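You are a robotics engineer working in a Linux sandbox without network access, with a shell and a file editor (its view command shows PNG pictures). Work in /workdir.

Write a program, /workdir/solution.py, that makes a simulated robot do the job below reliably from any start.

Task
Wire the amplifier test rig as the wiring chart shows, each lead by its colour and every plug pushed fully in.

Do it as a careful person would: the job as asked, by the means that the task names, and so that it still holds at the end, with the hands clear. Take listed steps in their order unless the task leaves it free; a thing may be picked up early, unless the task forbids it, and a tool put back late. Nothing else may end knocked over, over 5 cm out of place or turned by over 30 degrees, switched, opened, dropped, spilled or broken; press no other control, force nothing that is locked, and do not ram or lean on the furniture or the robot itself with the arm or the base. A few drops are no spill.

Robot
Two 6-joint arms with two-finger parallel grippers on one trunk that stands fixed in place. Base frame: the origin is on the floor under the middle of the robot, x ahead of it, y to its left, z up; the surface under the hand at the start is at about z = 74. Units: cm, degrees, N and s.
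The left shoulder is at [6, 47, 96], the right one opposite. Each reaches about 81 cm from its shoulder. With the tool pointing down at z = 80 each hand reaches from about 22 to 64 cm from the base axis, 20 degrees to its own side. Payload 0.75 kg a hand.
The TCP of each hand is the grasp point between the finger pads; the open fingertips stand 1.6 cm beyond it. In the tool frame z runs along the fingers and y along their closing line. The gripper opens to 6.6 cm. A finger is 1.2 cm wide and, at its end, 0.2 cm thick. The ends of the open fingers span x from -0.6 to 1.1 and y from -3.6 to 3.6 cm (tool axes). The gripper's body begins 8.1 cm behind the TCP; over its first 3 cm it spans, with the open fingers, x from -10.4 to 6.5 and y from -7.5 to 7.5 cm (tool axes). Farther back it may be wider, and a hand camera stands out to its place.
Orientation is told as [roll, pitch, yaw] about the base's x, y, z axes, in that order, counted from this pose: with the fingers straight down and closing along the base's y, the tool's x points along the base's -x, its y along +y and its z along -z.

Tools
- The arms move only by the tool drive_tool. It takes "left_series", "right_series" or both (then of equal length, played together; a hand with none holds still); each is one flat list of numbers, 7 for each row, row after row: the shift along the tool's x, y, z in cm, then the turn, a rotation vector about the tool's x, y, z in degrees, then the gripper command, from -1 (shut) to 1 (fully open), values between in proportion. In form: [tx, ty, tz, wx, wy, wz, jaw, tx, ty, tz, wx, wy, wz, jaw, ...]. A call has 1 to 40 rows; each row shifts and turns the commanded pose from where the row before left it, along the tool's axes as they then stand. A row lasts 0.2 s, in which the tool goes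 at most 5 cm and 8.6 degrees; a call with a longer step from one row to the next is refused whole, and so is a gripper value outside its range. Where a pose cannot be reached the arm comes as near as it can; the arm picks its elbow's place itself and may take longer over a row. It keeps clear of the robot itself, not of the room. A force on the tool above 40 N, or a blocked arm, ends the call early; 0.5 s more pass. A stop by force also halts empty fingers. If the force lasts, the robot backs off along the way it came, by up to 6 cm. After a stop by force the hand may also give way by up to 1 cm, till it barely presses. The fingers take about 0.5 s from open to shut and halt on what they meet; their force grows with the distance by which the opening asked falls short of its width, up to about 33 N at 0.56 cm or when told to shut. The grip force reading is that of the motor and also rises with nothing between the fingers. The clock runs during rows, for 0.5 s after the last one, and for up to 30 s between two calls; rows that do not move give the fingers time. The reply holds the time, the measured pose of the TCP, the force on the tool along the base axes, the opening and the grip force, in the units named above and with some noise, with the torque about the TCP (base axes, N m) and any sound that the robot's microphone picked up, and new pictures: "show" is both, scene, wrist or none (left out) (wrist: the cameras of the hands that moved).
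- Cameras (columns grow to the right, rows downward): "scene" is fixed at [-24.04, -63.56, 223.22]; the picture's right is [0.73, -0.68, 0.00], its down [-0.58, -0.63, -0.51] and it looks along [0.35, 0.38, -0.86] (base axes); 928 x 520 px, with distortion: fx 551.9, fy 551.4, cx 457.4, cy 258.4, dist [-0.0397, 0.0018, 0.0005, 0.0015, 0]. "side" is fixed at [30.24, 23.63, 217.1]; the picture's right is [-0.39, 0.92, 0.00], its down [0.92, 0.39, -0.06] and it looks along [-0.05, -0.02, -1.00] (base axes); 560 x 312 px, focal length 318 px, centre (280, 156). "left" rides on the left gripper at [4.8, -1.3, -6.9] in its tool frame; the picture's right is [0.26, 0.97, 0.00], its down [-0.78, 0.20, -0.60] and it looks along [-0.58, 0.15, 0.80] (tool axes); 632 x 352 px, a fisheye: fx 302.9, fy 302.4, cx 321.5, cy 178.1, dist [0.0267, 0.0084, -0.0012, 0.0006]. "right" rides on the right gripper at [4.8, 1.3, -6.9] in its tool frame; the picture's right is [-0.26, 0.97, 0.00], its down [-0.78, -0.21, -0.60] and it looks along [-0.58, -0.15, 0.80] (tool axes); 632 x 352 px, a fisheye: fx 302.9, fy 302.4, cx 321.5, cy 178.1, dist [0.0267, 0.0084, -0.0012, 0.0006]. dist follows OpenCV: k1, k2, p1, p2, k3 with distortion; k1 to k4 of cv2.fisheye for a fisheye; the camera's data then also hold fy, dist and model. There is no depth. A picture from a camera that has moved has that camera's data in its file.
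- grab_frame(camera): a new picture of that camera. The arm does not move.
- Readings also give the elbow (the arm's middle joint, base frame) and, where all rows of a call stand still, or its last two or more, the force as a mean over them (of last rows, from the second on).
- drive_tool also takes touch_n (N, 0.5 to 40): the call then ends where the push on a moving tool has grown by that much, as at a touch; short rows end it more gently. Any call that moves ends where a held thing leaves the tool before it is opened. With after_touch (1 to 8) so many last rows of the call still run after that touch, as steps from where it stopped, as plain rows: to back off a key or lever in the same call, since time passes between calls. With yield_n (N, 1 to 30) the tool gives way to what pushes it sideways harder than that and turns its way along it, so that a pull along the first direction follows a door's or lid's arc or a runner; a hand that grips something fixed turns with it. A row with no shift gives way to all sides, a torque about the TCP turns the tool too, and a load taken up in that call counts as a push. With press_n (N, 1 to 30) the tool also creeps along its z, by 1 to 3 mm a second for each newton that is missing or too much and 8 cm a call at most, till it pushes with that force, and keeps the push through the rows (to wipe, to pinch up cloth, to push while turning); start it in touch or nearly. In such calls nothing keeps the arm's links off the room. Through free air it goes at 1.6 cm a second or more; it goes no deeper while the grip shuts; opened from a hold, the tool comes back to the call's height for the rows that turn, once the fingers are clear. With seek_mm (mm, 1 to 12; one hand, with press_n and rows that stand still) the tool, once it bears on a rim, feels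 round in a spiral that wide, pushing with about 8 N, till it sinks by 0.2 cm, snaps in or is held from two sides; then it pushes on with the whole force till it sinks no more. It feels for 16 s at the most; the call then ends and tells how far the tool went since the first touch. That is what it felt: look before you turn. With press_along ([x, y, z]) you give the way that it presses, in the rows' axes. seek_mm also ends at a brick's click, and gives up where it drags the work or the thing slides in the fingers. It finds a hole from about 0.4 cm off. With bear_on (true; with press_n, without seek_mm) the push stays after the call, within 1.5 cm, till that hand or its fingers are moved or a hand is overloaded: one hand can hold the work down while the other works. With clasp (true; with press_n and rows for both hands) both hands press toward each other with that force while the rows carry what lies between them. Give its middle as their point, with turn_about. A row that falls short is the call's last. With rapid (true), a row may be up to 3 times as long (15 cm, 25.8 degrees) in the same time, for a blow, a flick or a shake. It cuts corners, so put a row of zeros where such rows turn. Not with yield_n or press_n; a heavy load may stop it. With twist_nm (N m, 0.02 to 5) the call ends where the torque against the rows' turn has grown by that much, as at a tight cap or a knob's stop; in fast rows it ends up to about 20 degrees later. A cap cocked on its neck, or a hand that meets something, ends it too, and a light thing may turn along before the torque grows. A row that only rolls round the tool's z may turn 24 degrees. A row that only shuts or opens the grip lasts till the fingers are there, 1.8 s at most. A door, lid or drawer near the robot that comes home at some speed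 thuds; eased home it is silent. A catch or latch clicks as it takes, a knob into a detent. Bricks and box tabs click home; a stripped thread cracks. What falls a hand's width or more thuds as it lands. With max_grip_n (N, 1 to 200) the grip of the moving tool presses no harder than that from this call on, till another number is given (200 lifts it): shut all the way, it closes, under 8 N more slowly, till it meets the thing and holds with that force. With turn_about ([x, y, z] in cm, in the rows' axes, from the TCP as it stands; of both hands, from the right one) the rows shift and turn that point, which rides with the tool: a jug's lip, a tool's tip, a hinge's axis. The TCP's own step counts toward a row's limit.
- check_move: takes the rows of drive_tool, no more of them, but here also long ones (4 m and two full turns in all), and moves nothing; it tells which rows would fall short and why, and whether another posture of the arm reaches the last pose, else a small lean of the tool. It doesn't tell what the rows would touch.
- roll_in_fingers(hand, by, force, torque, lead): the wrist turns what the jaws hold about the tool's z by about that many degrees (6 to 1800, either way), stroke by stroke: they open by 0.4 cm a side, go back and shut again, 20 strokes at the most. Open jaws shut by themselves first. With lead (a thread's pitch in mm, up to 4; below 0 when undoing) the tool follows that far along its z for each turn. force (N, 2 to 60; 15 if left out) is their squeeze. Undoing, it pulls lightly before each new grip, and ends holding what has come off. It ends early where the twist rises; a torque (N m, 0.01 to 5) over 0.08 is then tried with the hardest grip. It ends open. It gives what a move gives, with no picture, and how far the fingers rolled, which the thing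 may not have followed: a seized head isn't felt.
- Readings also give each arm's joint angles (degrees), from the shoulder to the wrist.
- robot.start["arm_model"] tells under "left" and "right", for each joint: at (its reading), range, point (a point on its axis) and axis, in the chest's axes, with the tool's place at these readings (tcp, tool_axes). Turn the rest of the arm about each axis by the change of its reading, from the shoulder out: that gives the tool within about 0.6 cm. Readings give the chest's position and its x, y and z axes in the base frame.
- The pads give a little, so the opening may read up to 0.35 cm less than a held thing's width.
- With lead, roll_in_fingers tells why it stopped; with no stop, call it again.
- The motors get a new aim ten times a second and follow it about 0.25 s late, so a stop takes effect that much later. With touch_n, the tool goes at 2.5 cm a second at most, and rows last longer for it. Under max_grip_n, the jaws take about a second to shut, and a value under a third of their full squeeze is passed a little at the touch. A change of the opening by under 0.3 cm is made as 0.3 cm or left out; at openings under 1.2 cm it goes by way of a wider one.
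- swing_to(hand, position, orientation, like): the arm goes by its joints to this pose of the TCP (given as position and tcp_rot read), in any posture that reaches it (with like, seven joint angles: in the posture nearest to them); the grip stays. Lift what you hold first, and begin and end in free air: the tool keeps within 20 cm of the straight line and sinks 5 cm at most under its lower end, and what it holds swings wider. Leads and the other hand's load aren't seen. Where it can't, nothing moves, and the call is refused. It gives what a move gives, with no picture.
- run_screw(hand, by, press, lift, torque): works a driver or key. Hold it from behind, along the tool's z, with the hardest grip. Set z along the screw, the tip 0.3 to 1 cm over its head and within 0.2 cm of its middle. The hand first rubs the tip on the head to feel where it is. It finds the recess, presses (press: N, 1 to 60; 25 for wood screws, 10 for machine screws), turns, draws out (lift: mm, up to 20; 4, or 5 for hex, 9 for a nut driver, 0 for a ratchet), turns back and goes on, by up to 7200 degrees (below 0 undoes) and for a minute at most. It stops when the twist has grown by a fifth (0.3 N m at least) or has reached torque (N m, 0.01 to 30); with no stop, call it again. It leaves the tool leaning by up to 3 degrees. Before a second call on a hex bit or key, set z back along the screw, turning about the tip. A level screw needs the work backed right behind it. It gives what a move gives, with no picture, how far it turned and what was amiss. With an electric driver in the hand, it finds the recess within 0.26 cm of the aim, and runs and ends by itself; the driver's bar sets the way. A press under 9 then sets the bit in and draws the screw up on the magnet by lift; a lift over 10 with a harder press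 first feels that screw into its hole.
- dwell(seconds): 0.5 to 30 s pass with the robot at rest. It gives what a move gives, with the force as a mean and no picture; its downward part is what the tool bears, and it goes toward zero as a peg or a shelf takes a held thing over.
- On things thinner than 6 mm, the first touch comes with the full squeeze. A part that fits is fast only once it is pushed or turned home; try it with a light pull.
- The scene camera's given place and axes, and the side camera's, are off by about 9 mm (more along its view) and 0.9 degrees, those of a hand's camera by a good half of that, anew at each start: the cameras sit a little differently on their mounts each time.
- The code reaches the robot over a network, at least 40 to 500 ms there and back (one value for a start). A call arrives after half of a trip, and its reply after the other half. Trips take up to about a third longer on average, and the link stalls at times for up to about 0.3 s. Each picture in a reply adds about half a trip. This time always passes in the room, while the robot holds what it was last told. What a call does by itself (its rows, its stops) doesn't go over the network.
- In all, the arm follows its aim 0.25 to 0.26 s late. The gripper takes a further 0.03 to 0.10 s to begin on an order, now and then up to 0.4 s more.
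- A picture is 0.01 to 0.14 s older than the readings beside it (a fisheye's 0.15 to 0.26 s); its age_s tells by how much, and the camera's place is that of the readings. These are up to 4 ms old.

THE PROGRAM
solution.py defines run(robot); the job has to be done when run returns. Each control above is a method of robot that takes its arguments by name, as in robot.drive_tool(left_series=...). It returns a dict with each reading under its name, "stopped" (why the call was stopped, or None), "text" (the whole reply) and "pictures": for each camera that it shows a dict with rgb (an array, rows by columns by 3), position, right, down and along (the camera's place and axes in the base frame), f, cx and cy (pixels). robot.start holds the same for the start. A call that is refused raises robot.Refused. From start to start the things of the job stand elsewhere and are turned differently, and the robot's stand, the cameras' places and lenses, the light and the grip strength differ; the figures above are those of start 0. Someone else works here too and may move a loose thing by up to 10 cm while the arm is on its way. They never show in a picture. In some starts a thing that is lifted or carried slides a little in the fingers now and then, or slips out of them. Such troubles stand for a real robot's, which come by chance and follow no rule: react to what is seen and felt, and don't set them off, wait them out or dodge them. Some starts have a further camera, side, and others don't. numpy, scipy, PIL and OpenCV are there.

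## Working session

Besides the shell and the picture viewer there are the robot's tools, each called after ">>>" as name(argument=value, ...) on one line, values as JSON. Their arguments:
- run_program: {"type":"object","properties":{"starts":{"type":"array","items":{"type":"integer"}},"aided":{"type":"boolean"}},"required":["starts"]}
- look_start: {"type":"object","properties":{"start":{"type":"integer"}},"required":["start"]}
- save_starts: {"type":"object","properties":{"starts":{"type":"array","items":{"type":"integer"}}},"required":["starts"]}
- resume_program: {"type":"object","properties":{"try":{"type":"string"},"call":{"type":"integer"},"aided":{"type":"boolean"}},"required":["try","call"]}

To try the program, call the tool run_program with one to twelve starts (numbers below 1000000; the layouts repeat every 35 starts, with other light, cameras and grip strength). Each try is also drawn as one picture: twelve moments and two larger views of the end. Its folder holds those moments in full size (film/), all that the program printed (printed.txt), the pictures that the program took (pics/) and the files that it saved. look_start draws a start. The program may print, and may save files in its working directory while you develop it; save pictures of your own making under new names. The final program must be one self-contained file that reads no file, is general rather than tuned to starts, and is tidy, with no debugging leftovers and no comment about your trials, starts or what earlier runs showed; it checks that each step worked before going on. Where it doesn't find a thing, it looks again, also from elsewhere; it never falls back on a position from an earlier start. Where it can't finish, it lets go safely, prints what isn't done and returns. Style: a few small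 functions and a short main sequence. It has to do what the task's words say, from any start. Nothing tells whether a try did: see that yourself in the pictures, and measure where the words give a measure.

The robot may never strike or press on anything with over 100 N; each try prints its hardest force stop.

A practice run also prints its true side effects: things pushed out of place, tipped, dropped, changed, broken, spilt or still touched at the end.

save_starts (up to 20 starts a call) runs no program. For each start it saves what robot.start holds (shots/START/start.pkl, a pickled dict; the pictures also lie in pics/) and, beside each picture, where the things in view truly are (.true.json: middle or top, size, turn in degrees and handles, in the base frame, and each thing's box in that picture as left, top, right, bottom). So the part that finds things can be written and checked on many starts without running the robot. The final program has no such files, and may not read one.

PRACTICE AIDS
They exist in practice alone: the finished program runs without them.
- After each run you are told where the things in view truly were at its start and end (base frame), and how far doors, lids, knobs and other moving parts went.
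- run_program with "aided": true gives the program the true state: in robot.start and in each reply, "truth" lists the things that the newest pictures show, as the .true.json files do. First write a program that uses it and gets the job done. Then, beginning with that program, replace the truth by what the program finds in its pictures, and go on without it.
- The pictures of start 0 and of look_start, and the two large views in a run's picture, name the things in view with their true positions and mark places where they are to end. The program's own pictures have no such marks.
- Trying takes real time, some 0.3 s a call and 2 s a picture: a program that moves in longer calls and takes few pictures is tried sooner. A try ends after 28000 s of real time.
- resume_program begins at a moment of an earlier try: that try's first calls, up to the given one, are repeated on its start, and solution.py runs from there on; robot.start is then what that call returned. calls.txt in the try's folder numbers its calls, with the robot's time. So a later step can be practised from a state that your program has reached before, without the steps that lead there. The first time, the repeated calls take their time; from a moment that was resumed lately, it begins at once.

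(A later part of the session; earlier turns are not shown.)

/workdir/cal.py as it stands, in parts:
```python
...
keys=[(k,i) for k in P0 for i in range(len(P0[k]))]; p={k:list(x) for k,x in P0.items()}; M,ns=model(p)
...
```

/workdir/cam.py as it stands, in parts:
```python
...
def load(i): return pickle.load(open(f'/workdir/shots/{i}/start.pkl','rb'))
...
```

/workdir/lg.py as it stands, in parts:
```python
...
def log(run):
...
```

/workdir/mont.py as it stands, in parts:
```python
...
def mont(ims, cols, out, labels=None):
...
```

```bash
cd /workdir; ls; cat base.py
```

```text
ba.pkl
ba.py
base.py
cal.pkl
cal.py
cam.py
kin.py
lg.py
mont.py
pics
runs
shots
show.py
solution.py
start0
t1.py
t10.py
t2.py
t3.py
t4.py
t5.py
t6.py
t7.py
t8.py
t9.py
trk.py
v
zoom.py
import numpy as np, cv2, pickle
from scipy.spatial.transform import Rotation as Rot
R0=np.diag([-1.,1,-1])
def rot(roll=0,pitch=0,yaw=0): return Rot.from_euler('xyz',[roll,pitch,yaw],degrees=True).as_matrix()@R0
class Rec:
    def __init__(s,robot):
        s.r=robot; s.start=robot.start; s.Refused=robot.Refused; s.n=0; s.f=open('log.pkl','wb'); s.dump('start',{},robot.start)
    def dump(s,name,kw,res):
        pickle.dump((name,kw,res),s.f); s.f.flush()
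    def __getattr__(s,name):
        def call(**kw):
            res=getattr(s.r,name)(**kw); s.dump(name,kw,res); return res
        return call
class Arm:
    def __init__(s,robot,side):
        s.robot=robot; s.side=side; s.read(robot.start); s.cp,s.cR=s.p.copy(),s.R.copy(); s.jaw=1
    def read(s,r):
        s.last=r; s.p=np.array(r[s.side+'_position']); s.R=rot(*r[s.side+'_tcp_rot']); s.F=np.array(r[s.side+'_ft_force'])
    def go(s,p=None,R=None,step=3,turn=7,jaw=None,hold=0,show='none',**kw):
        p=s.cp if p is None else np.array(p,float); R=s.cR if R is None else R
        if jaw is not None: s.jaw=jaw
        w=Rot.from_matrix(s.cR.T@R).as_rotvec()
        n=max(1,int(np.ceil(max(np.linalg.norm(p-s.cp)/step,np.degrees(np.linalg.norm(w))/turn))))
        rows=[];Rk=s.cR
        for k in range(n):
            rows+=list(Rk.T@(p-s.cp)/n)+list(np.degrees(w)/n)+[s.jaw]
            Rk=Rk@Rot.from_rotvec(w/n).as_matrix()
        rows+=([0]*6+[s.jaw])*hold
        r=s.robot.drive_tool(**{s.side+'_series':[float(x) for x in rows]},show=show,**kw)
        s.cp,s.cR=p.copy(),R.copy(); s.read(r)
        print(s.side,'t',r['time'],'cmd',p.round(2),'err',(s.p-p).round(2),'rerr',np.degrees(Rot.from_matrix(s.R@R.T).as_rotvec()).round(1),'F',s.F,'w',r[s.side+'_gripper_width'],r['stopped'])
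        return r
def near(r,p):
    T=[t for t in r.get('truth',[]) if 'plug' in t['name']]
    if not T: return None
    t=min(T,key=lambda t:np.linalg.norm(np.array(t['centre'])-p)); return t['centre'],t['yaw'],t['tilt']
def extra(r): return ' | '.join(l for l in r['text'].split('\n') if not l.startswith(('left_','right_','chest','time','left joints','right joints')))
def lean(az,tilt): return Rot.from_euler('yz',[-tilt,az],degrees=True).as_matrix()@R0
def both(A,B,pa,pb,Ra=None,Rb=None,step=3,turn=7,hold=0,show='none',**kw):
    T=[(a,np.array(p,float),a.cR if R is None else R) for a,p,R in ((A,pa,Ra),(B,pb,Rb))]
    W=[Rot.from_matrix(a.cR.T@R).as_rotvec() for a,p,R in T]
    n=max(1,max(int(np.ceil(max(np.linalg.norm(p-a.cp)/step,np.degrees(np.linalg.norm(w))/turn))) for (a,p,R),w in zip(T,W)))
    for (a,p,R),w in zip(T,W):
        rows=[];Rk=a.cR
        for k in range(n):
            rows+=list(Rk.T@(p-a.cp)/n)+list(np.degrees(w)/n)+[a.jaw]; Rk=Rk@Rot.from_rotvec(w/n).as_matrix()
        kw[a.side+'_series']=[float(x) for x in rows+([0]*6+[a.jaw])*hold]
    r=A.robot.drive_tool(show=show,**kw)
    for a,p,R in T:
        a.cp,a.cR=p.copy(),R.copy(); a.read(r)
        print(a.side[0],r['time'],'cmd',p.round(2),'err',(a.p-p).round(2),'rerr',np.degrees(Rot.from_matrix(a.R@R.T).as_rotvec()).round(1),'F',r.get(a.side+'_mean force',a.F),'w',r[a.side+'_gripper_width'],(r['stopped'] or '')[:40])
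        if r['stopped']: a.cp,a.cR=a.p.copy(),a.R.copy()
    return r
```

```bash
cd /workdir; cat trk.py; cat cam.py; cat kin.py; cat lg.py; cat show.py; cat mont.py
```

```text
import numpy as np, cv2
from scipy.spatial.transform import Rotation as Rot
def expm(w): return Rot.from_rotvec(w).as_matrix()
def unit(v): return v/(np.linalg.norm(v,axis=-1,keepdims=True)+1e-12)
def pix(p,X):
    x,y,z=X[...,0],X[...,1],X[...,2]
    r=np.hypot(x,y)+1e-9; t=np.arctan2(r,z); k=p['dist']; t2=t*t
    s=t*(1+t2*(k[0]+t2*(k[1]+t2*(k[2]+t2*k[3]))))/r
    return np.stack([p['f']*x*s+p['cx'],p['fy']*y*s+p['cy']],-1)
def campose(p): return np.array([p['right'],p['down'],p['along']]).T, np.array(p['position'],float)
MIX=np.array([[1/3,1/3,1/3],[1,0,-1],[.5,-1,.5]],np.float32)
def tones(rgb): return np.log(np.asarray(rgb,np.float32)+25)@MIX.T
def samp(I,uv):
    uv=uv.astype(np.float32); sh=uv.shape[:-1]; uv=uv.reshape(-1,sh[-1],2)
    return cv2.remap(I,uv[...,0],uv[...,1],cv2.INTER_LINEAR,borderMode=cv2.BORDER_REPLICATE).reshape(*sh,-1)
C=dict(white=(150,145,128),dark=(45,43,42),brown=(135,100,55),mat=(100,108,116),wood=(125,97,58),table=(190,180,165),red=(150,30,30),black=(33,32,30),rim=(150,146,132),grey=(125,122,110),pcb=(40,90,170))
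P0=dict(y0=[35.8,20.85,8.7,-13.8,-23.7],y1=[23.8,11.25,-11.3,-20.8,-35.7],top=[8.3,6.3,6.3,6.3,8.3],sy=[32.0,27.5,18.1,14.05,6.6,3.0,-1.2,-5.45,-9.05,-17.35,-27.65,-31.7],
  sz=[4.3],sx=[-0.03],deck=[1.25],mx=[-1.0],bx=[-1.3],bz=[0.],me=[38.,-38.],be=[38.3,-38.3],r=[.7,.7,.82,.21],pcb=[1.0,7.7,-10.3,6.45])
FACE=['white','dark','dark','white','brown']; KIND='k r r k r k g r k g r k'.split(); ON=[0,0,1,1,2,2,2,2,2,3,4,4]
def model(p,ns=None):
    rows=[];cnt=[]
    def change(a,b): return tones(b)-tones(a) if b is not None else np.zeros(3)
    def line(a,b,n,ca,cb,step=.4):
        a,b=np.array(a,float),np.array(b,float); m=ns[len(cnt)] if ns else max(2,int(np.linalg.norm(b-a)/step)); cnt.append(m)
        for t in (np.arange(m)+.5)/m: rows.append(np.r_[a+t*(b-a),unit(b-a),n,change(ca,cb),len(cnt)])
    def ring(c,r,ca,cb,m):
        cnt.append(m)
        for a in np.arange(m)*2*np.pi/m:
            n=np.array([0,np.cos(a),np.sin(a)]); rows.append(np.r_[c+r*n,0,-n[2],n[1],n,change(ca,cb),len(cnt)])
    d=p['deck'][0]
    line([p['mx'][0],p['me'][0],d],[p['mx'][0],p['me'][1],d],[-1,0,0],C['mat'],C['wood'],.6)
    line([p['bx'][0],p['be'][0],p['bz'][0]],[p['bx'][0],p['be'][1],p['bz'][0]],[-1,0,-1],C['wood'],C['table'],.6)
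    for e,s in ((0,1),(1,-1)):
        line([p['mx'][0],p['me'][e],d],[3,p['me'][e],d],[0,s,0],C['mat'],C['wood'])
    for i in range(5):
        a,b,t,c=p['y0'][i],p['y1'][i],p['top'][i],np.array(C[FACE[i]])
        line([0,a,d],[0,b,d],[-1,0,-1],c,C['mat'])
        line([0,a,t],[0,b,t],[1,0,1],c,c*1.5)
        line([0,a,d],[0,a,t],[0,1,0],c,None,.3); line([0,b,d],[0,b,t],[0,-1,0],c,None,.3)
    for y,k,o in zip(p['sy'],KIND,ON):
        c=np.array([p['sx'][0],y,p['sz'][0]])
        if k=='r': ring(c,p['r'][0],C['red'],C['rim'],20)
        if k=='k' and FACE[o]!='dark': ring(c,p['r'][1],C['black'],C['rim'],20)
        if k!='r' and FACE[o]=='dark': ring(c,p['r'][2],C['rim'],C['dark'],20)
        if k=='g': ring(c,p['r'][3],C['black'],C['grey'],10)
    x,a,b,z=p['pcb']; t=np.array(C['dark'])*1.5
    line([x,a,z],[x,b,z],[-1,0,0],C['pcb'],t,.6); line([x,a,z],[6,a,z],[0,1,0],C['pcb'],t); line([x,b,z],[6,b,z],[0,-1,0],C['pcb'],t)
    return np.array(rows),cnt
def outline(p,M,R,t):
    X=(M[:,:3]-t)@R; uv=pix(p,X); tan=unit(pix(p,X+.01*M[:,3:6]@R)-uv); n=tan[:,::-1]*[1,-1]
    n*=np.sign(((pix(p,X+.01*M[:,6:9]@R)-uv)*n).sum(1))[:,None]
    h,w=p['rgb'].shape[:2]
    return uv,n,(uv>3).all(1)&(uv[:,0]<w-4)&(uv[:,1]<h-4)&(np.linalg.norm(X,axis=1)<45)
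def grads(p,s):
    I=cv2.GaussianBlur(tones(p['rgb']),(0,0),s)
    return cv2.Sobel(I,-1,1,0,scale=1/8),cv2.Sobel(I,-1,0,1,scale=1/8)
def response(G,uv,n,W,floor):
    gx,gy=samp(G[0],uv),samp(G[1],uv); g=gx*n[:,None,:1]+gy*n[:,None,1:]
    size=np.sqrt((gx**2+gy**2).sum(-1))+1e-9; known=np.abs(W).sum(1)[:,None]>0
    along=np.where(known,(g*unit(W)[:,None]).sum(-1),np.linalg.norm(g,axis=-1))
    return along,np.clip(along/size,0,1)**4*size/(size+floor)
def match(G,uv,n,W,reach):
    s=np.arange(-reach-1,reach+1.01,.5); a,q=response(G,uv[:,None]+s[:,None]*n[:,None],n,W,.02)
    peak=(a[:,1:-1]>a[:,:-2])&(a[:,1:-1]>=a[:,2:])&(a[:,1:-1]>.012)
    sc=peak*q[:,1:-1]*np.exp(-.5*(s[1:-1]/reach)**2); k=sc.argmax(1); i=np.arange(len(k))
    l,c,r=a[i,k],a[i,k+1],a[i,k+2]
    return s[k+1]+.25*(l-r)/np.minimum(l-2*c+r,-1e-9),np.where(sc[i,k]>.25,q[i,k+1],0)
def refine(p,G,M,R,t,R0,t0,pivot,sig,reaches=(6,4,3,2,2,2)):
    prior=np.repeat([1/sig[0]**2,1/np.radians(sig[1])**2],3); c=R0.T@(pivot-t0)
    for reach in reaches:
        uv,n,ok=outline(p,M,R,t); A=M[ok]; uv,n=uv[ok],n[ok]
        if len(A)<8: return R,t,0,None
        d,q=match(G,uv,n,A[:,9:12],reach); X=A[:,:3]-t
        D=np.stack([((pix(p,(X+1e-3*e)@R)-uv)*n).sum(1)/1e-3 for e in np.eye(3)],1)
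        o=t+R@c; J=np.c_[-D,np.cross(D,A[:,:3]-o)]; off=np.r_[o-pivot,Rot.from_matrix(R@R0.T).as_rotvec()]; e=np.zeros(6)
        for k in (1.,.6,.35,.35):
            w=.25*q/(1+((d-J@e)/(reach*k))**2)**2; H=J.T@(J*w[:,None])+np.diag(prior)
            e=np.linalg.solve(H,J.T@(w*d)-prior*off)
        R=expm(e[3:])@R; t=o+e[:3]-R@c
    off=off+e
    return R,t,4*w.sum()-.5*off@(prior*off),np.linalg.inv(H)
def locate(p,M,R0,t0,pivot,sig,span):
    uv,n,ok=outline(p,M,R0,t0); A=M[ok]; n=n[ok]; X=(A[:,:3]-t0)@R0
    dist=np.percentile(np.linalg.norm(X,axis=1),20); step=dist/100
    ax=lambda s: np.arange(-int(span/s),int(span/s)+1)*s
    grid=np.stack(np.meshgrid(ax(step),ax(step),ax(3*step),indexing='ij'),-1).reshape(-1,3); grid=grid[np.linalg.norm(grid,axis=1)<=span]
    G=grads(p,2.); sc=np.concatenate([response(G,pix(p,X[::2,None]-g),n[::2],A[::2,9:12],.015)[1].sum(0) for g in np.array_split(grid,1+len(grid)//500)])
    G=grads(p,1.); out=[]
    for _ in range(5):
        k=sc.argmax(); out.append(refine(p,G,M,R0,t0+R0@grid[k],R0,t0,pivot,sig)); sc[np.linalg.norm(grid-grid[k],axis=1)<3.1*step]=-1
    return max(out,key=lambda o:o[2])
def draw(p,M,R,t,s=1):
    uv,n,ok=outline(p,M,R,t); d,q=match(grads(p,1.),uv,n,M[:,9:12],2)
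    a=cv2.resize(p['rgb'][...,::-1],None,fx=s,fy=s)
    for u,w in zip(uv[ok],q[ok]): x,y=((u+.5)*s-.5).round().astype(int); a[y:y+1+(s>1),x:x+1+(s>1)]=(0,255,0) if w>.2 else (0,0,255)
    return a[::-1,::-1].copy()
import numpy as np, cv2, pickle, json
def load(i): return pickle.load(open(f'/workdir/shots/{i}/start.pkl','rb'))
def truth(i):
    return json.load(open(f'/workdir/shots/{i}/pics/000_left.true.json'))['things']
def project(p, X):
    X=np.asarray(X,float)-np.asarray(p['position'])
    x,y,z=X@np.asarray(p['right']),X@np.asarray(p['down']),X@np.asarray(p['along'])
    fy=p.get('fy',p['f']); m=p.get('model')
    if m=='fisheye':
        r=np.hypot(x,y)+1e-12; t=np.arctan2(r,z); k=p['dist']; t2=t*t
        td=t*(1+t2*(k[0]+t2*(k[1]+t2*(k[2]+t2*k[3]))))
        u,v=x/r*td,y/r*td
    else:
        u,v=x/z,y/z
        if m=='radial':
            k1,k2,p1,p2,k3=p['dist']; r2=u*u+v*v; g=1+r2*(k1+r2*(k2+r2*k3))
            u,v=u*g+2*p1*u*v+p2*(r2+2*u*u), v*g+p1*(r2+2*v*v)+2*p2*u*v
    return np.stack([p['f']*u+p['cx'],fy*v+p['cy']],-1)
def plane(p,o,eu,ev,w,h,s):
    U,V=np.meshgrid(np.arange(w)/s,np.arange(h)/s)
    X=np.asarray(o,float)+U[...,None]*np.asarray(eu,float)+V[...,None]*np.asarray(ev,float)
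    m=project(p,X).astype(np.float32)
    return cv2.remap(p['rgb'],m[...,0],m[...,1],cv2.INTER_CUBIC)
def rays(p,uv):
    uv=np.asarray(uv,float); u=(uv[...,0]-p['cx'])/p['f']; v=(uv[...,1]-p['cy'])/p.get('fy',p['f'])
    if p.get('model')=='fisheye':
        td=np.hypot(u,v)+1e-12; t=td.copy(); k=p['dist']
        for _ in range(8):
            t2=t*t; t=td/(1+t2*(k[0]+t2*(k[1]+t2*(k[2]+t2*k[3]))))
        x,y,z=u/td*np.sin(t),v/td*np.sin(t),np.cos(t)
    else: x,y,z=u,v,np.ones_like(u)
    d=x[...,None]*p['right']+y[...,None]*p['down']+z[...,None]*p['along']
    return d/np.linalg.norm(d,axis=-1,keepdims=True)
import numpy as np
from scipy.spatial.transform import Rotation as Rot
IDX=[0,1,3,4,5,6]
def expm(w): return Rot.from_rotvec(w).as_matrix()
def logm(R): return Rot.from_matrix(R).as_rotvec()
class Chain:
    def __init__(s,m,chest=(0,0,96)):
        s.at=np.radians(np.array(m['at'])[IDX]); s.rng=np.radians(np.array(m['range'])[IDX])
        s.pt=np.array(m['point'])[IDX]+chest; s.ax=np.array(m['axis'])[IDX]; s.ax/=np.linalg.norm(s.ax,axis=1,keepdims=True)
        s.tcp=np.array(m['tcp'])+chest; s.R=Rot.from_matrix(np.array(m['tool_axes']).T).as_matrix()
    def fk(s,q):
        R=np.eye(3);t=np.zeros(3);A=[];P=[]
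        for a,p,d in zip(s.ax,s.pt,q-s.at):
            A.append(R@a);P.append(R@p+t); E=expm(a*d); t=t+R@(p-E@p); R=R@E
        x=R@s.tcp+t; A=np.array(A)
        return x,R@s.R,np.vstack([np.cross(A,x-np.array(P)).T,A.T])
    def ik(s,p,R,q):
        q=q.copy()
        for _ in range(40):
            x,Q,J=s.fk(q); e=np.r_[p-x,20*logm(R@Q.T)]; J=J*np.array([1,1,1,20,20,20])[:,None]
            if e@e<1e-8: break
            d=np.linalg.solve(J.T@J+0.05*np.eye(6),J.T@e); q+=d*min(1,0.3/np.abs(d).max())
        return q,np.sqrt(e@e)
import pickle, glob, numpy as np, cv2
def log(run):
    d=glob.glob(f'/workdir/runs/{run:03d}_*')[0] if isinstance(run,int) else run
    out=[]
    with open(d+'/log.pkl','rb') as f:
        while True:
            try: out.append(pickle.load(f))
            except EOFError: break
    return out
import sys
from lg import *; from mont import *
run=int(sys.argv[1]); ks=eval(sys.argv[2]); cols=int(sys.argv[3]) if len(sys.argv)>3 else 3
L=log(run); ims=[];lab=[]
for k in ks:
    r=L[k][2]; P=r.get('pictures',{k:r} if 'rgb' in r else {})
    for c,p in P.items():
        if c in('left','right'): ims.append(p['rgb'][::-1,::-1,::-1].copy()); lab.append(f'{k} {c}')
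mont(ims,cols,'v/a.png',lab)
import cv2, numpy as np, sys
def mont(ims, cols, out, labels=None):
    h=max(i.shape[0] for i in ims); w=max(i.shape[1] for i in ims)
    rows=(len(ims)+cols-1)//cols
    M=np.zeros((rows*h,cols*w,3),np.uint8)
    for k,i in enumerate(ims):
        if i.ndim==2: i=cv2.cvtColor(i,cv2.COLOR_GRAY2BGR)
        r,c=divmod(k,cols); M[r*h:r*h+i.shape[0],c*w:c*w+i.shape[1]]=i
        if labels: cv2.putText(M,str(labels[k]),(c*w+4,r*h+16),0,0.5,(0,255,255),1)
    cv2.imwrite(out,M)
```

```bash
cd /workdir; cat solution.py | tail -40; ls runs; cat cal.py; cat t6.py; python -c "
import pickle,numpy as np
V,par=pickle.load(open('cal.pkl','rb'))
print({k:np.round(v,2).tolist() for k,v in par.items()})
from lg import *
L=log('runs/019_start1')
print(len(L)); r=L[0][2]; print(r.keys()); print(r['arm_model']['left']); print({k:v for k,v in r['pictures']['left'].items() if k!='rgb'})
print(L[1][2]['truth'][:3])
"
```

```text
def near(r,p):
    T=[t for t in r.get('truth',[]) if 'plug' in t['name']]
    if not T: return None
    t=min(T,key=lambda t:np.linalg.norm(np.array(t['centre'])-p)); return t['centre'],t['yaw'],t['tilt']
def extra(r): return ' | '.join(l for l in r['text'].split('\n') if not l.startswith(('left_','right_','chest','time','left joints','right joints')))
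def lean(az,tilt): return Rot.from_euler('yz',[-tilt,az],degrees=True).as_matrix()@R0
def both(A,B,pa,pb,Ra=None,Rb=None,step=3,turn=7,hold=0,show='none',**kw):
    T=[(a,np.array(p,float),a.cR if R is None else R) for a,p,R in ((A,pa,Ra),(B,pb,Rb))]
    W=[Rot.from_matrix(a.cR.T@R).as_rotvec() for a,p,R in T]
    n=max(1,max(int(np.ceil(max(np.linalg.norm(p-a.cp)/step,np.degrees(np.linalg.norm(w))/turn))) for (a,p,R),w in zip(T,W)))
    for (a,p,R),w in zip(T,W):
        rows=[];Rk=a.cR
        for k in range(n):
            rows+=list(Rk.T@(p-a.cp)/n)+list(np.degrees(w)/n)+[a.jaw]; Rk=Rk@Rot.from_rotvec(w/n).as_matrix()
        kw[a.side+'_series']=[float(x) for x in rows+([0]*6+[a.jaw])*hold]
    r=A.robot.drive_tool(show=show,**kw)
    for a,p,R in T:
        a.cp,a.cR=p.copy(),R.copy(); a.read(r)
        print(a.side[0],r['time'],'cmd',p.round(2),'err',(a.p-p).round(2),'rerr',np.degrees(Rot.from_matrix(a.R@R.T).as_rotvec()).round(1),'F',r.get(a.side+'_mean force',a.F),'w',r[a.side+'_gripper_width'],(r['stopped'] or '')[:40])
        if r['stopped']: a.cp,a.cR=a.p.copy(),a.R.copy()
    return r
def run(robot):
    robot=Rec(robot)
    L=Arm(robot,'left'); Q=Arm(robot,'right')
    def m(p,r,jaw=1,show='wrist'):
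        L.jaw=Q.jaw=jaw
        both(L,Q,p,[p[0],-p[1],p[2]],rot(*r),rot(-r[0],r[1],-r[2]),step=4,turn=8,hold=2,show=show)
    m([35,32,99],(0,-5,0))
    m([42,22,93],(0,-15,-10))
    m([40,26,93],(0,-10,45),0)
    m([40,20,92],(0,-10,-45),-1)
    m([35,16,85],(-15,-25,0),0)
    m([38,30,82],(0,-25,0),-.68)
    m([36,36,88],(15,-10,0),1)
    m([26,50,96],(0,15,0),1)
    m([26,62,92],(0,15,0),1)
    m([33,62,92],(0,10,-90),1)
    m([33,62,84],(0,-15,-90),0)
    m([36,45,90],(0,-15,-60),0)
    robot.grab_frame(camera='scene')
003_start0
004_start0
005_start0
006_start0
007_start0
008_start0
009_start0
010_start0
011_start0
012_start0
013_start0
014_start0
015_start0
016_start0
017_start0
018_start0
019_start1
019_start10
019_start14
019_start19
019_start23
019_start33
019_start34
019_start7
from cam import *; from mont import *; from trk import *
np.set_printoptions(precision=2,suppress=True,linewidth=200)
V,masks,X=pickle.load(open('ba.pkl','rb'))
V=[v for v in V if v['id'] not in((6,19),(6,20),(6,2))]
Rr=expm([0,0,-0.0267]); tr=np.array([51.18,7.6,74.2])
for v in V:
    R,t=campose(v); v['R'],v['t']=Rr.T@R,Rr.T@(t-tr); v['G']=grads(v,1.0); v['R0'],v['t0']=v['R'].copy(),v['t'].copy()
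keys=[(k,i) for k in P0 for i in range(len(P0[k]))]; p={k:list(x) for k,x in P0.items()}; M,ns=model(p)
for it in range(22):
    reach=max(2,9-it*.6); M,_=model(p,ns); dM=[]
    for k,i in keys:
        p[k][i]+=1e-3; dM.append((model(p,ns)[0][:,:3]-M[:,:3])/1e-3); p[k][i]-=1e-3
    dM=np.array(dM); nk=len(keys); H=np.zeros((nk+6*len(V),)*2); g=np.zeros(len(H)); allr=[]
    for j,v in enumerate(V):
        uv,n,ok=outline(v,M,v['R'],v['t']); d,w=match(v['G'],uv,n,M[:,9:12],reach); w=w*ok
        Xc=M[:,:3]-v['t']; D=np.stack([((pix(v,(Xc+1e-3*e)@v['R'])-uv)*n).sum(1)/1e-3 for e in np.eye(3)],1)
        J=np.c_[np.einsum('kni,ni->nk',dM,D),-D,np.cross(D,Xc)]; w=w/(1+(d/(reach*.3))**2)**2
        ix=np.r_[np.arange(nk),nk+6*j+np.arange(6)]; H[np.ix_(ix,ix)]+=J.T@(J*w[:,None]); g[ix]+=J.T@(w*d)
        pw=np.array([1,1,1,400,400,400])*1.; a=nk+6*j+np.arange(6); H[a,a]+=pw; g[a]-=pw*np.r_[v['t']-v['t0'],Rot.from_matrix(v['R']@v['R0'].T).as_rotvec()]
        v['m']=(uv,n,d,w); allr.append(np.c_[M[:,12],d,w][ok])
    for a,(k,i) in enumerate(keys):
        pw=1e6 if it<5 or k in('sz',) else (3000 if k in('y0','y1') and i in (0,2,4) else 30); H[a,a]+=pw; g[a]-=pw*(p[k][i]-P0[k][i])
    dx=np.linalg.solve(H,g)
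    for a,(k,i) in enumerate(keys): p[k][i]+=dx[a]
    for j,v in enumerate(V): e=dx[nk+6*j:nk+6*j+6]; v['t']=v['t']+e[:3]; v['R']=expm(e[3:])@v['R']
for k in p: print(k,np.array(p[k]))
A=np.vstack(allr)
print(' '.join(f"{int(e)}:{(A[(A[:,0]==e),2]>.1).mean():.2f}/{np.sqrt(np.mean(A[(A[:,0]==e)&(A[:,2]>.01),1]**2)):.2f}" for e in np.unique(A[:,0])))
for v in V: del v['G']
pickle.dump((V,p),open('cal.pkl','wb'))
ims=[]
for v in V[3::7]:
    a=cv2.resize(v['rgb'][...,::-1],None,fx=1.5,fy=1.5)
    for uv,n,d,w in zip(*v['m']): cv2.circle(a,tuple((uv*1.5+.25).round().astype(int).clip(-9,2000)),1,(0,255,0) if w>.1 else (0,0,255),-1)
    ims.append(a[::-1,::-1][:400].copy())
mont(ims,2,'v/a.png')
import sys
from cam import *; from mont import *; from trk import *; from lg import *; from base import rot,near
np.set_printoptions(precision=2,suppress=True,linewidth=200)
V,par=pickle.load(open('cal.pkl','rb')); M,_=model(par)
for run in eval(sys.argv[1]):
    Ro,to=expm(np.radians([-.5,-.5,-.8])),np.array([float(sys.argv[2]) if len(sys.argv)>2 else 51.8,7.6,74.1]); last=None
    for k,(n,kw,r) in enumerate(log(run)):
        if 'left' not in r.get('pictures',{}): continue
        p=r['pictures']['left']; Rc,tc=campose(p); tcp=np.array(r['left_position']); T=rot(*r['left_tcp_rot'])
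        c=[(Ro.T@Rc,Ro.T@(tc-to))]+([last] if last else [])
        c=[(a,b) for a,b in c if b[0]<-3]
        if not c: continue
        R,t,sc,cov=max([locate(p,M,a,b,b+a@Rc.T@(tcp-tc),(1,5),2.5) for a,b in c],key=lambda o:o[2]); last=(R,t)
        Ro=Rc@R.T; to=tc-Ro@t
        g=Ro.T@(tcp-to); tr=near(r,tcp)
        print(run,k,'sc',round(sc),'tcp in rig',g,'rot',np.degrees(Rot.from_matrix(Ro).as_rotvec()),'rig',to,'truth',tr,r['left_ft_force'])
{'y0': [35.81, 20.93, 8.73, -13.85, -23.71], 'y1': [23.77, 11.32, -11.29, -20.84, -35.71], 'top': [8.25, 6.26, 6.23, 6.22, 8.23], 'sy': [31.99, 27.54, 18.15, 14.11, 6.57, 2.96, -1.25, -5.49, -9.1, -17.36, -27.71, -31.72], 'sz': [4.3], 'sx': [-0.06], 'deck': [1.1], 'mx': [-0.97], 'bx': [-1.28], 'bz': [0.02], 'me': [37.94, -37.81], 'be': [38.3, -38.3], 'r': [0.7, 0.71, 0.89, 0.21], 'pcb': [0.94, 7.84, -10.33, 6.4]}
14
dict_keys(['stopped', 'text', 'time', 'left_position', 'left_tcp_rot', 'left_ft_force', 'left_torque', 'left_gripper_width', 'left_gripper_force', 'left_joint angles', 'left_elbow', 'right_position', 'right_tcp_rot', 'right_ft_force', 'right_torque', 'right_gripper_width', 'right_gripper_force', 'right_joint angles', 'right_elbow', 'chest position', 'chest axes', 'truth', 'pictures', 'arm_model'])
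{'at': [48.97, -2.18, 0.0, 81.33, 0.02, 101.44, 48.91], 'range': [[-175.0, 175.0], [-104.0, 70.0], [0.0, 0.0], [2.0, 178.0], [-175.0, 175.0], [-105.0, 126.0], [-175.0, 175.0]], 'point': [[6.0, 47.0, -4.8], [6.0, 47.0, 0.0], [6.0, 47.0, 0.0], [9.16, 43.37, 30.2], [22.05, 28.56, 33.97], [28.5, 21.15, 35.85], [28.43, 21.23, 25.38]], 'axis': [[0.0, 0.0, -1.0], [0.7543, 0.6565, 0.0], [0.0, 0.0, 0.0], [0.7543, 0.6565, 0.0], [-0.6448, 0.7408, -0.1882], [0.7543, 0.6565, -0.0003], [0.007, -0.0076, 0.9999]], 'slides': [False, False, False, False, False, False, False], 'tcp': [28.37, 21.3, 15.88], 'tool_axes': [[-1.0, 0.0002, 0.0062], [0.0003, 1.0, 0.0076], [-0.0062, 0.0076, -1.0]]}
{'position': array([ 23.67,  20.08, 118.85]), 'right': array([-0.2563,  0.9665,  0.0111]), 'down': array([0.7794, 0.1998, 0.5939]), 'along': array([ 0.5717,  0.1609, -0.8045]), 'f': 302.9, 'cx': 321.5, 'cy': 178.1, 'fy': 302.4, 'dist': array([ 0.0267,  0.0084, -0.0012,  0.0006]), 'model': 'fisheye', 'age_s': 0.21}
[{'name': 'patch lead', 'centre': [28.2, 63.6, 74.2], 'corners': [[24.8, 69.7, 74.2], [28.5, 54.7, 74.6], [32.1, 55.6, 74.6], [27.9, 70.8, 74.2]], 'top_z': 74.6}, {'name': 'banana plug', 'centre': [29.1, 52.3, 74.6], 'size': [1.1, 1.1, 5.1], 'yaw': -166.0, 'tilt': 90, 'foot_top_z': [74.0, 75.1]}, {'name': 'banana plug', 'centre': [32.8, 53.2, 74.6], 'size': [1.1, 1.1, 5.1], 'yaw': -166.0, 'tilt': 90, 'foot_top_z': [74.0, 75.1]}]
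```

View /workdir/start0/pics/000_scene.png

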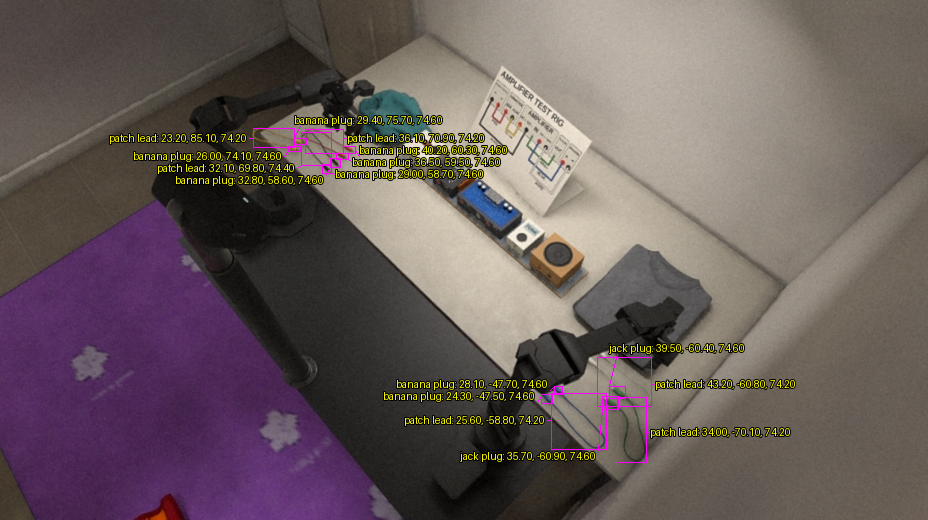

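```bash
cd /workdir; cat > show.py <<'E'
import sys
from lg import *; from mont import *
run=sys.argv[1]; run=int(run) if run.isdigit() else 'runs/'+run; ks=eval(sys.argv[2]); cols=int(sys.argv[3]) if len(sys.argv)>3 else 3
sides=sys.argv[4].split(',') if len(sys.argv)>4 else ('left','right')
L=log(run); ims=[];lab=[]
for k in ks:
    r=L[k][2]; P=r.get('pictures',{sides[0]:r} if 'rgb' in r else {})
    for c,p in P.items():
        if c in sides: ims.append(p['rgb'][::-1,::-1,::-1].copy()); lab.append(f'{k} {c}')
mont(ims,cols,'v/a.png',lab)
E
python show.py 019_start7 "range(1,13)" 3 left; cp v/a.png v/b.png;  python show.py 019_start7 "range(1,13)" 3 right
```

```text
(no output)
```

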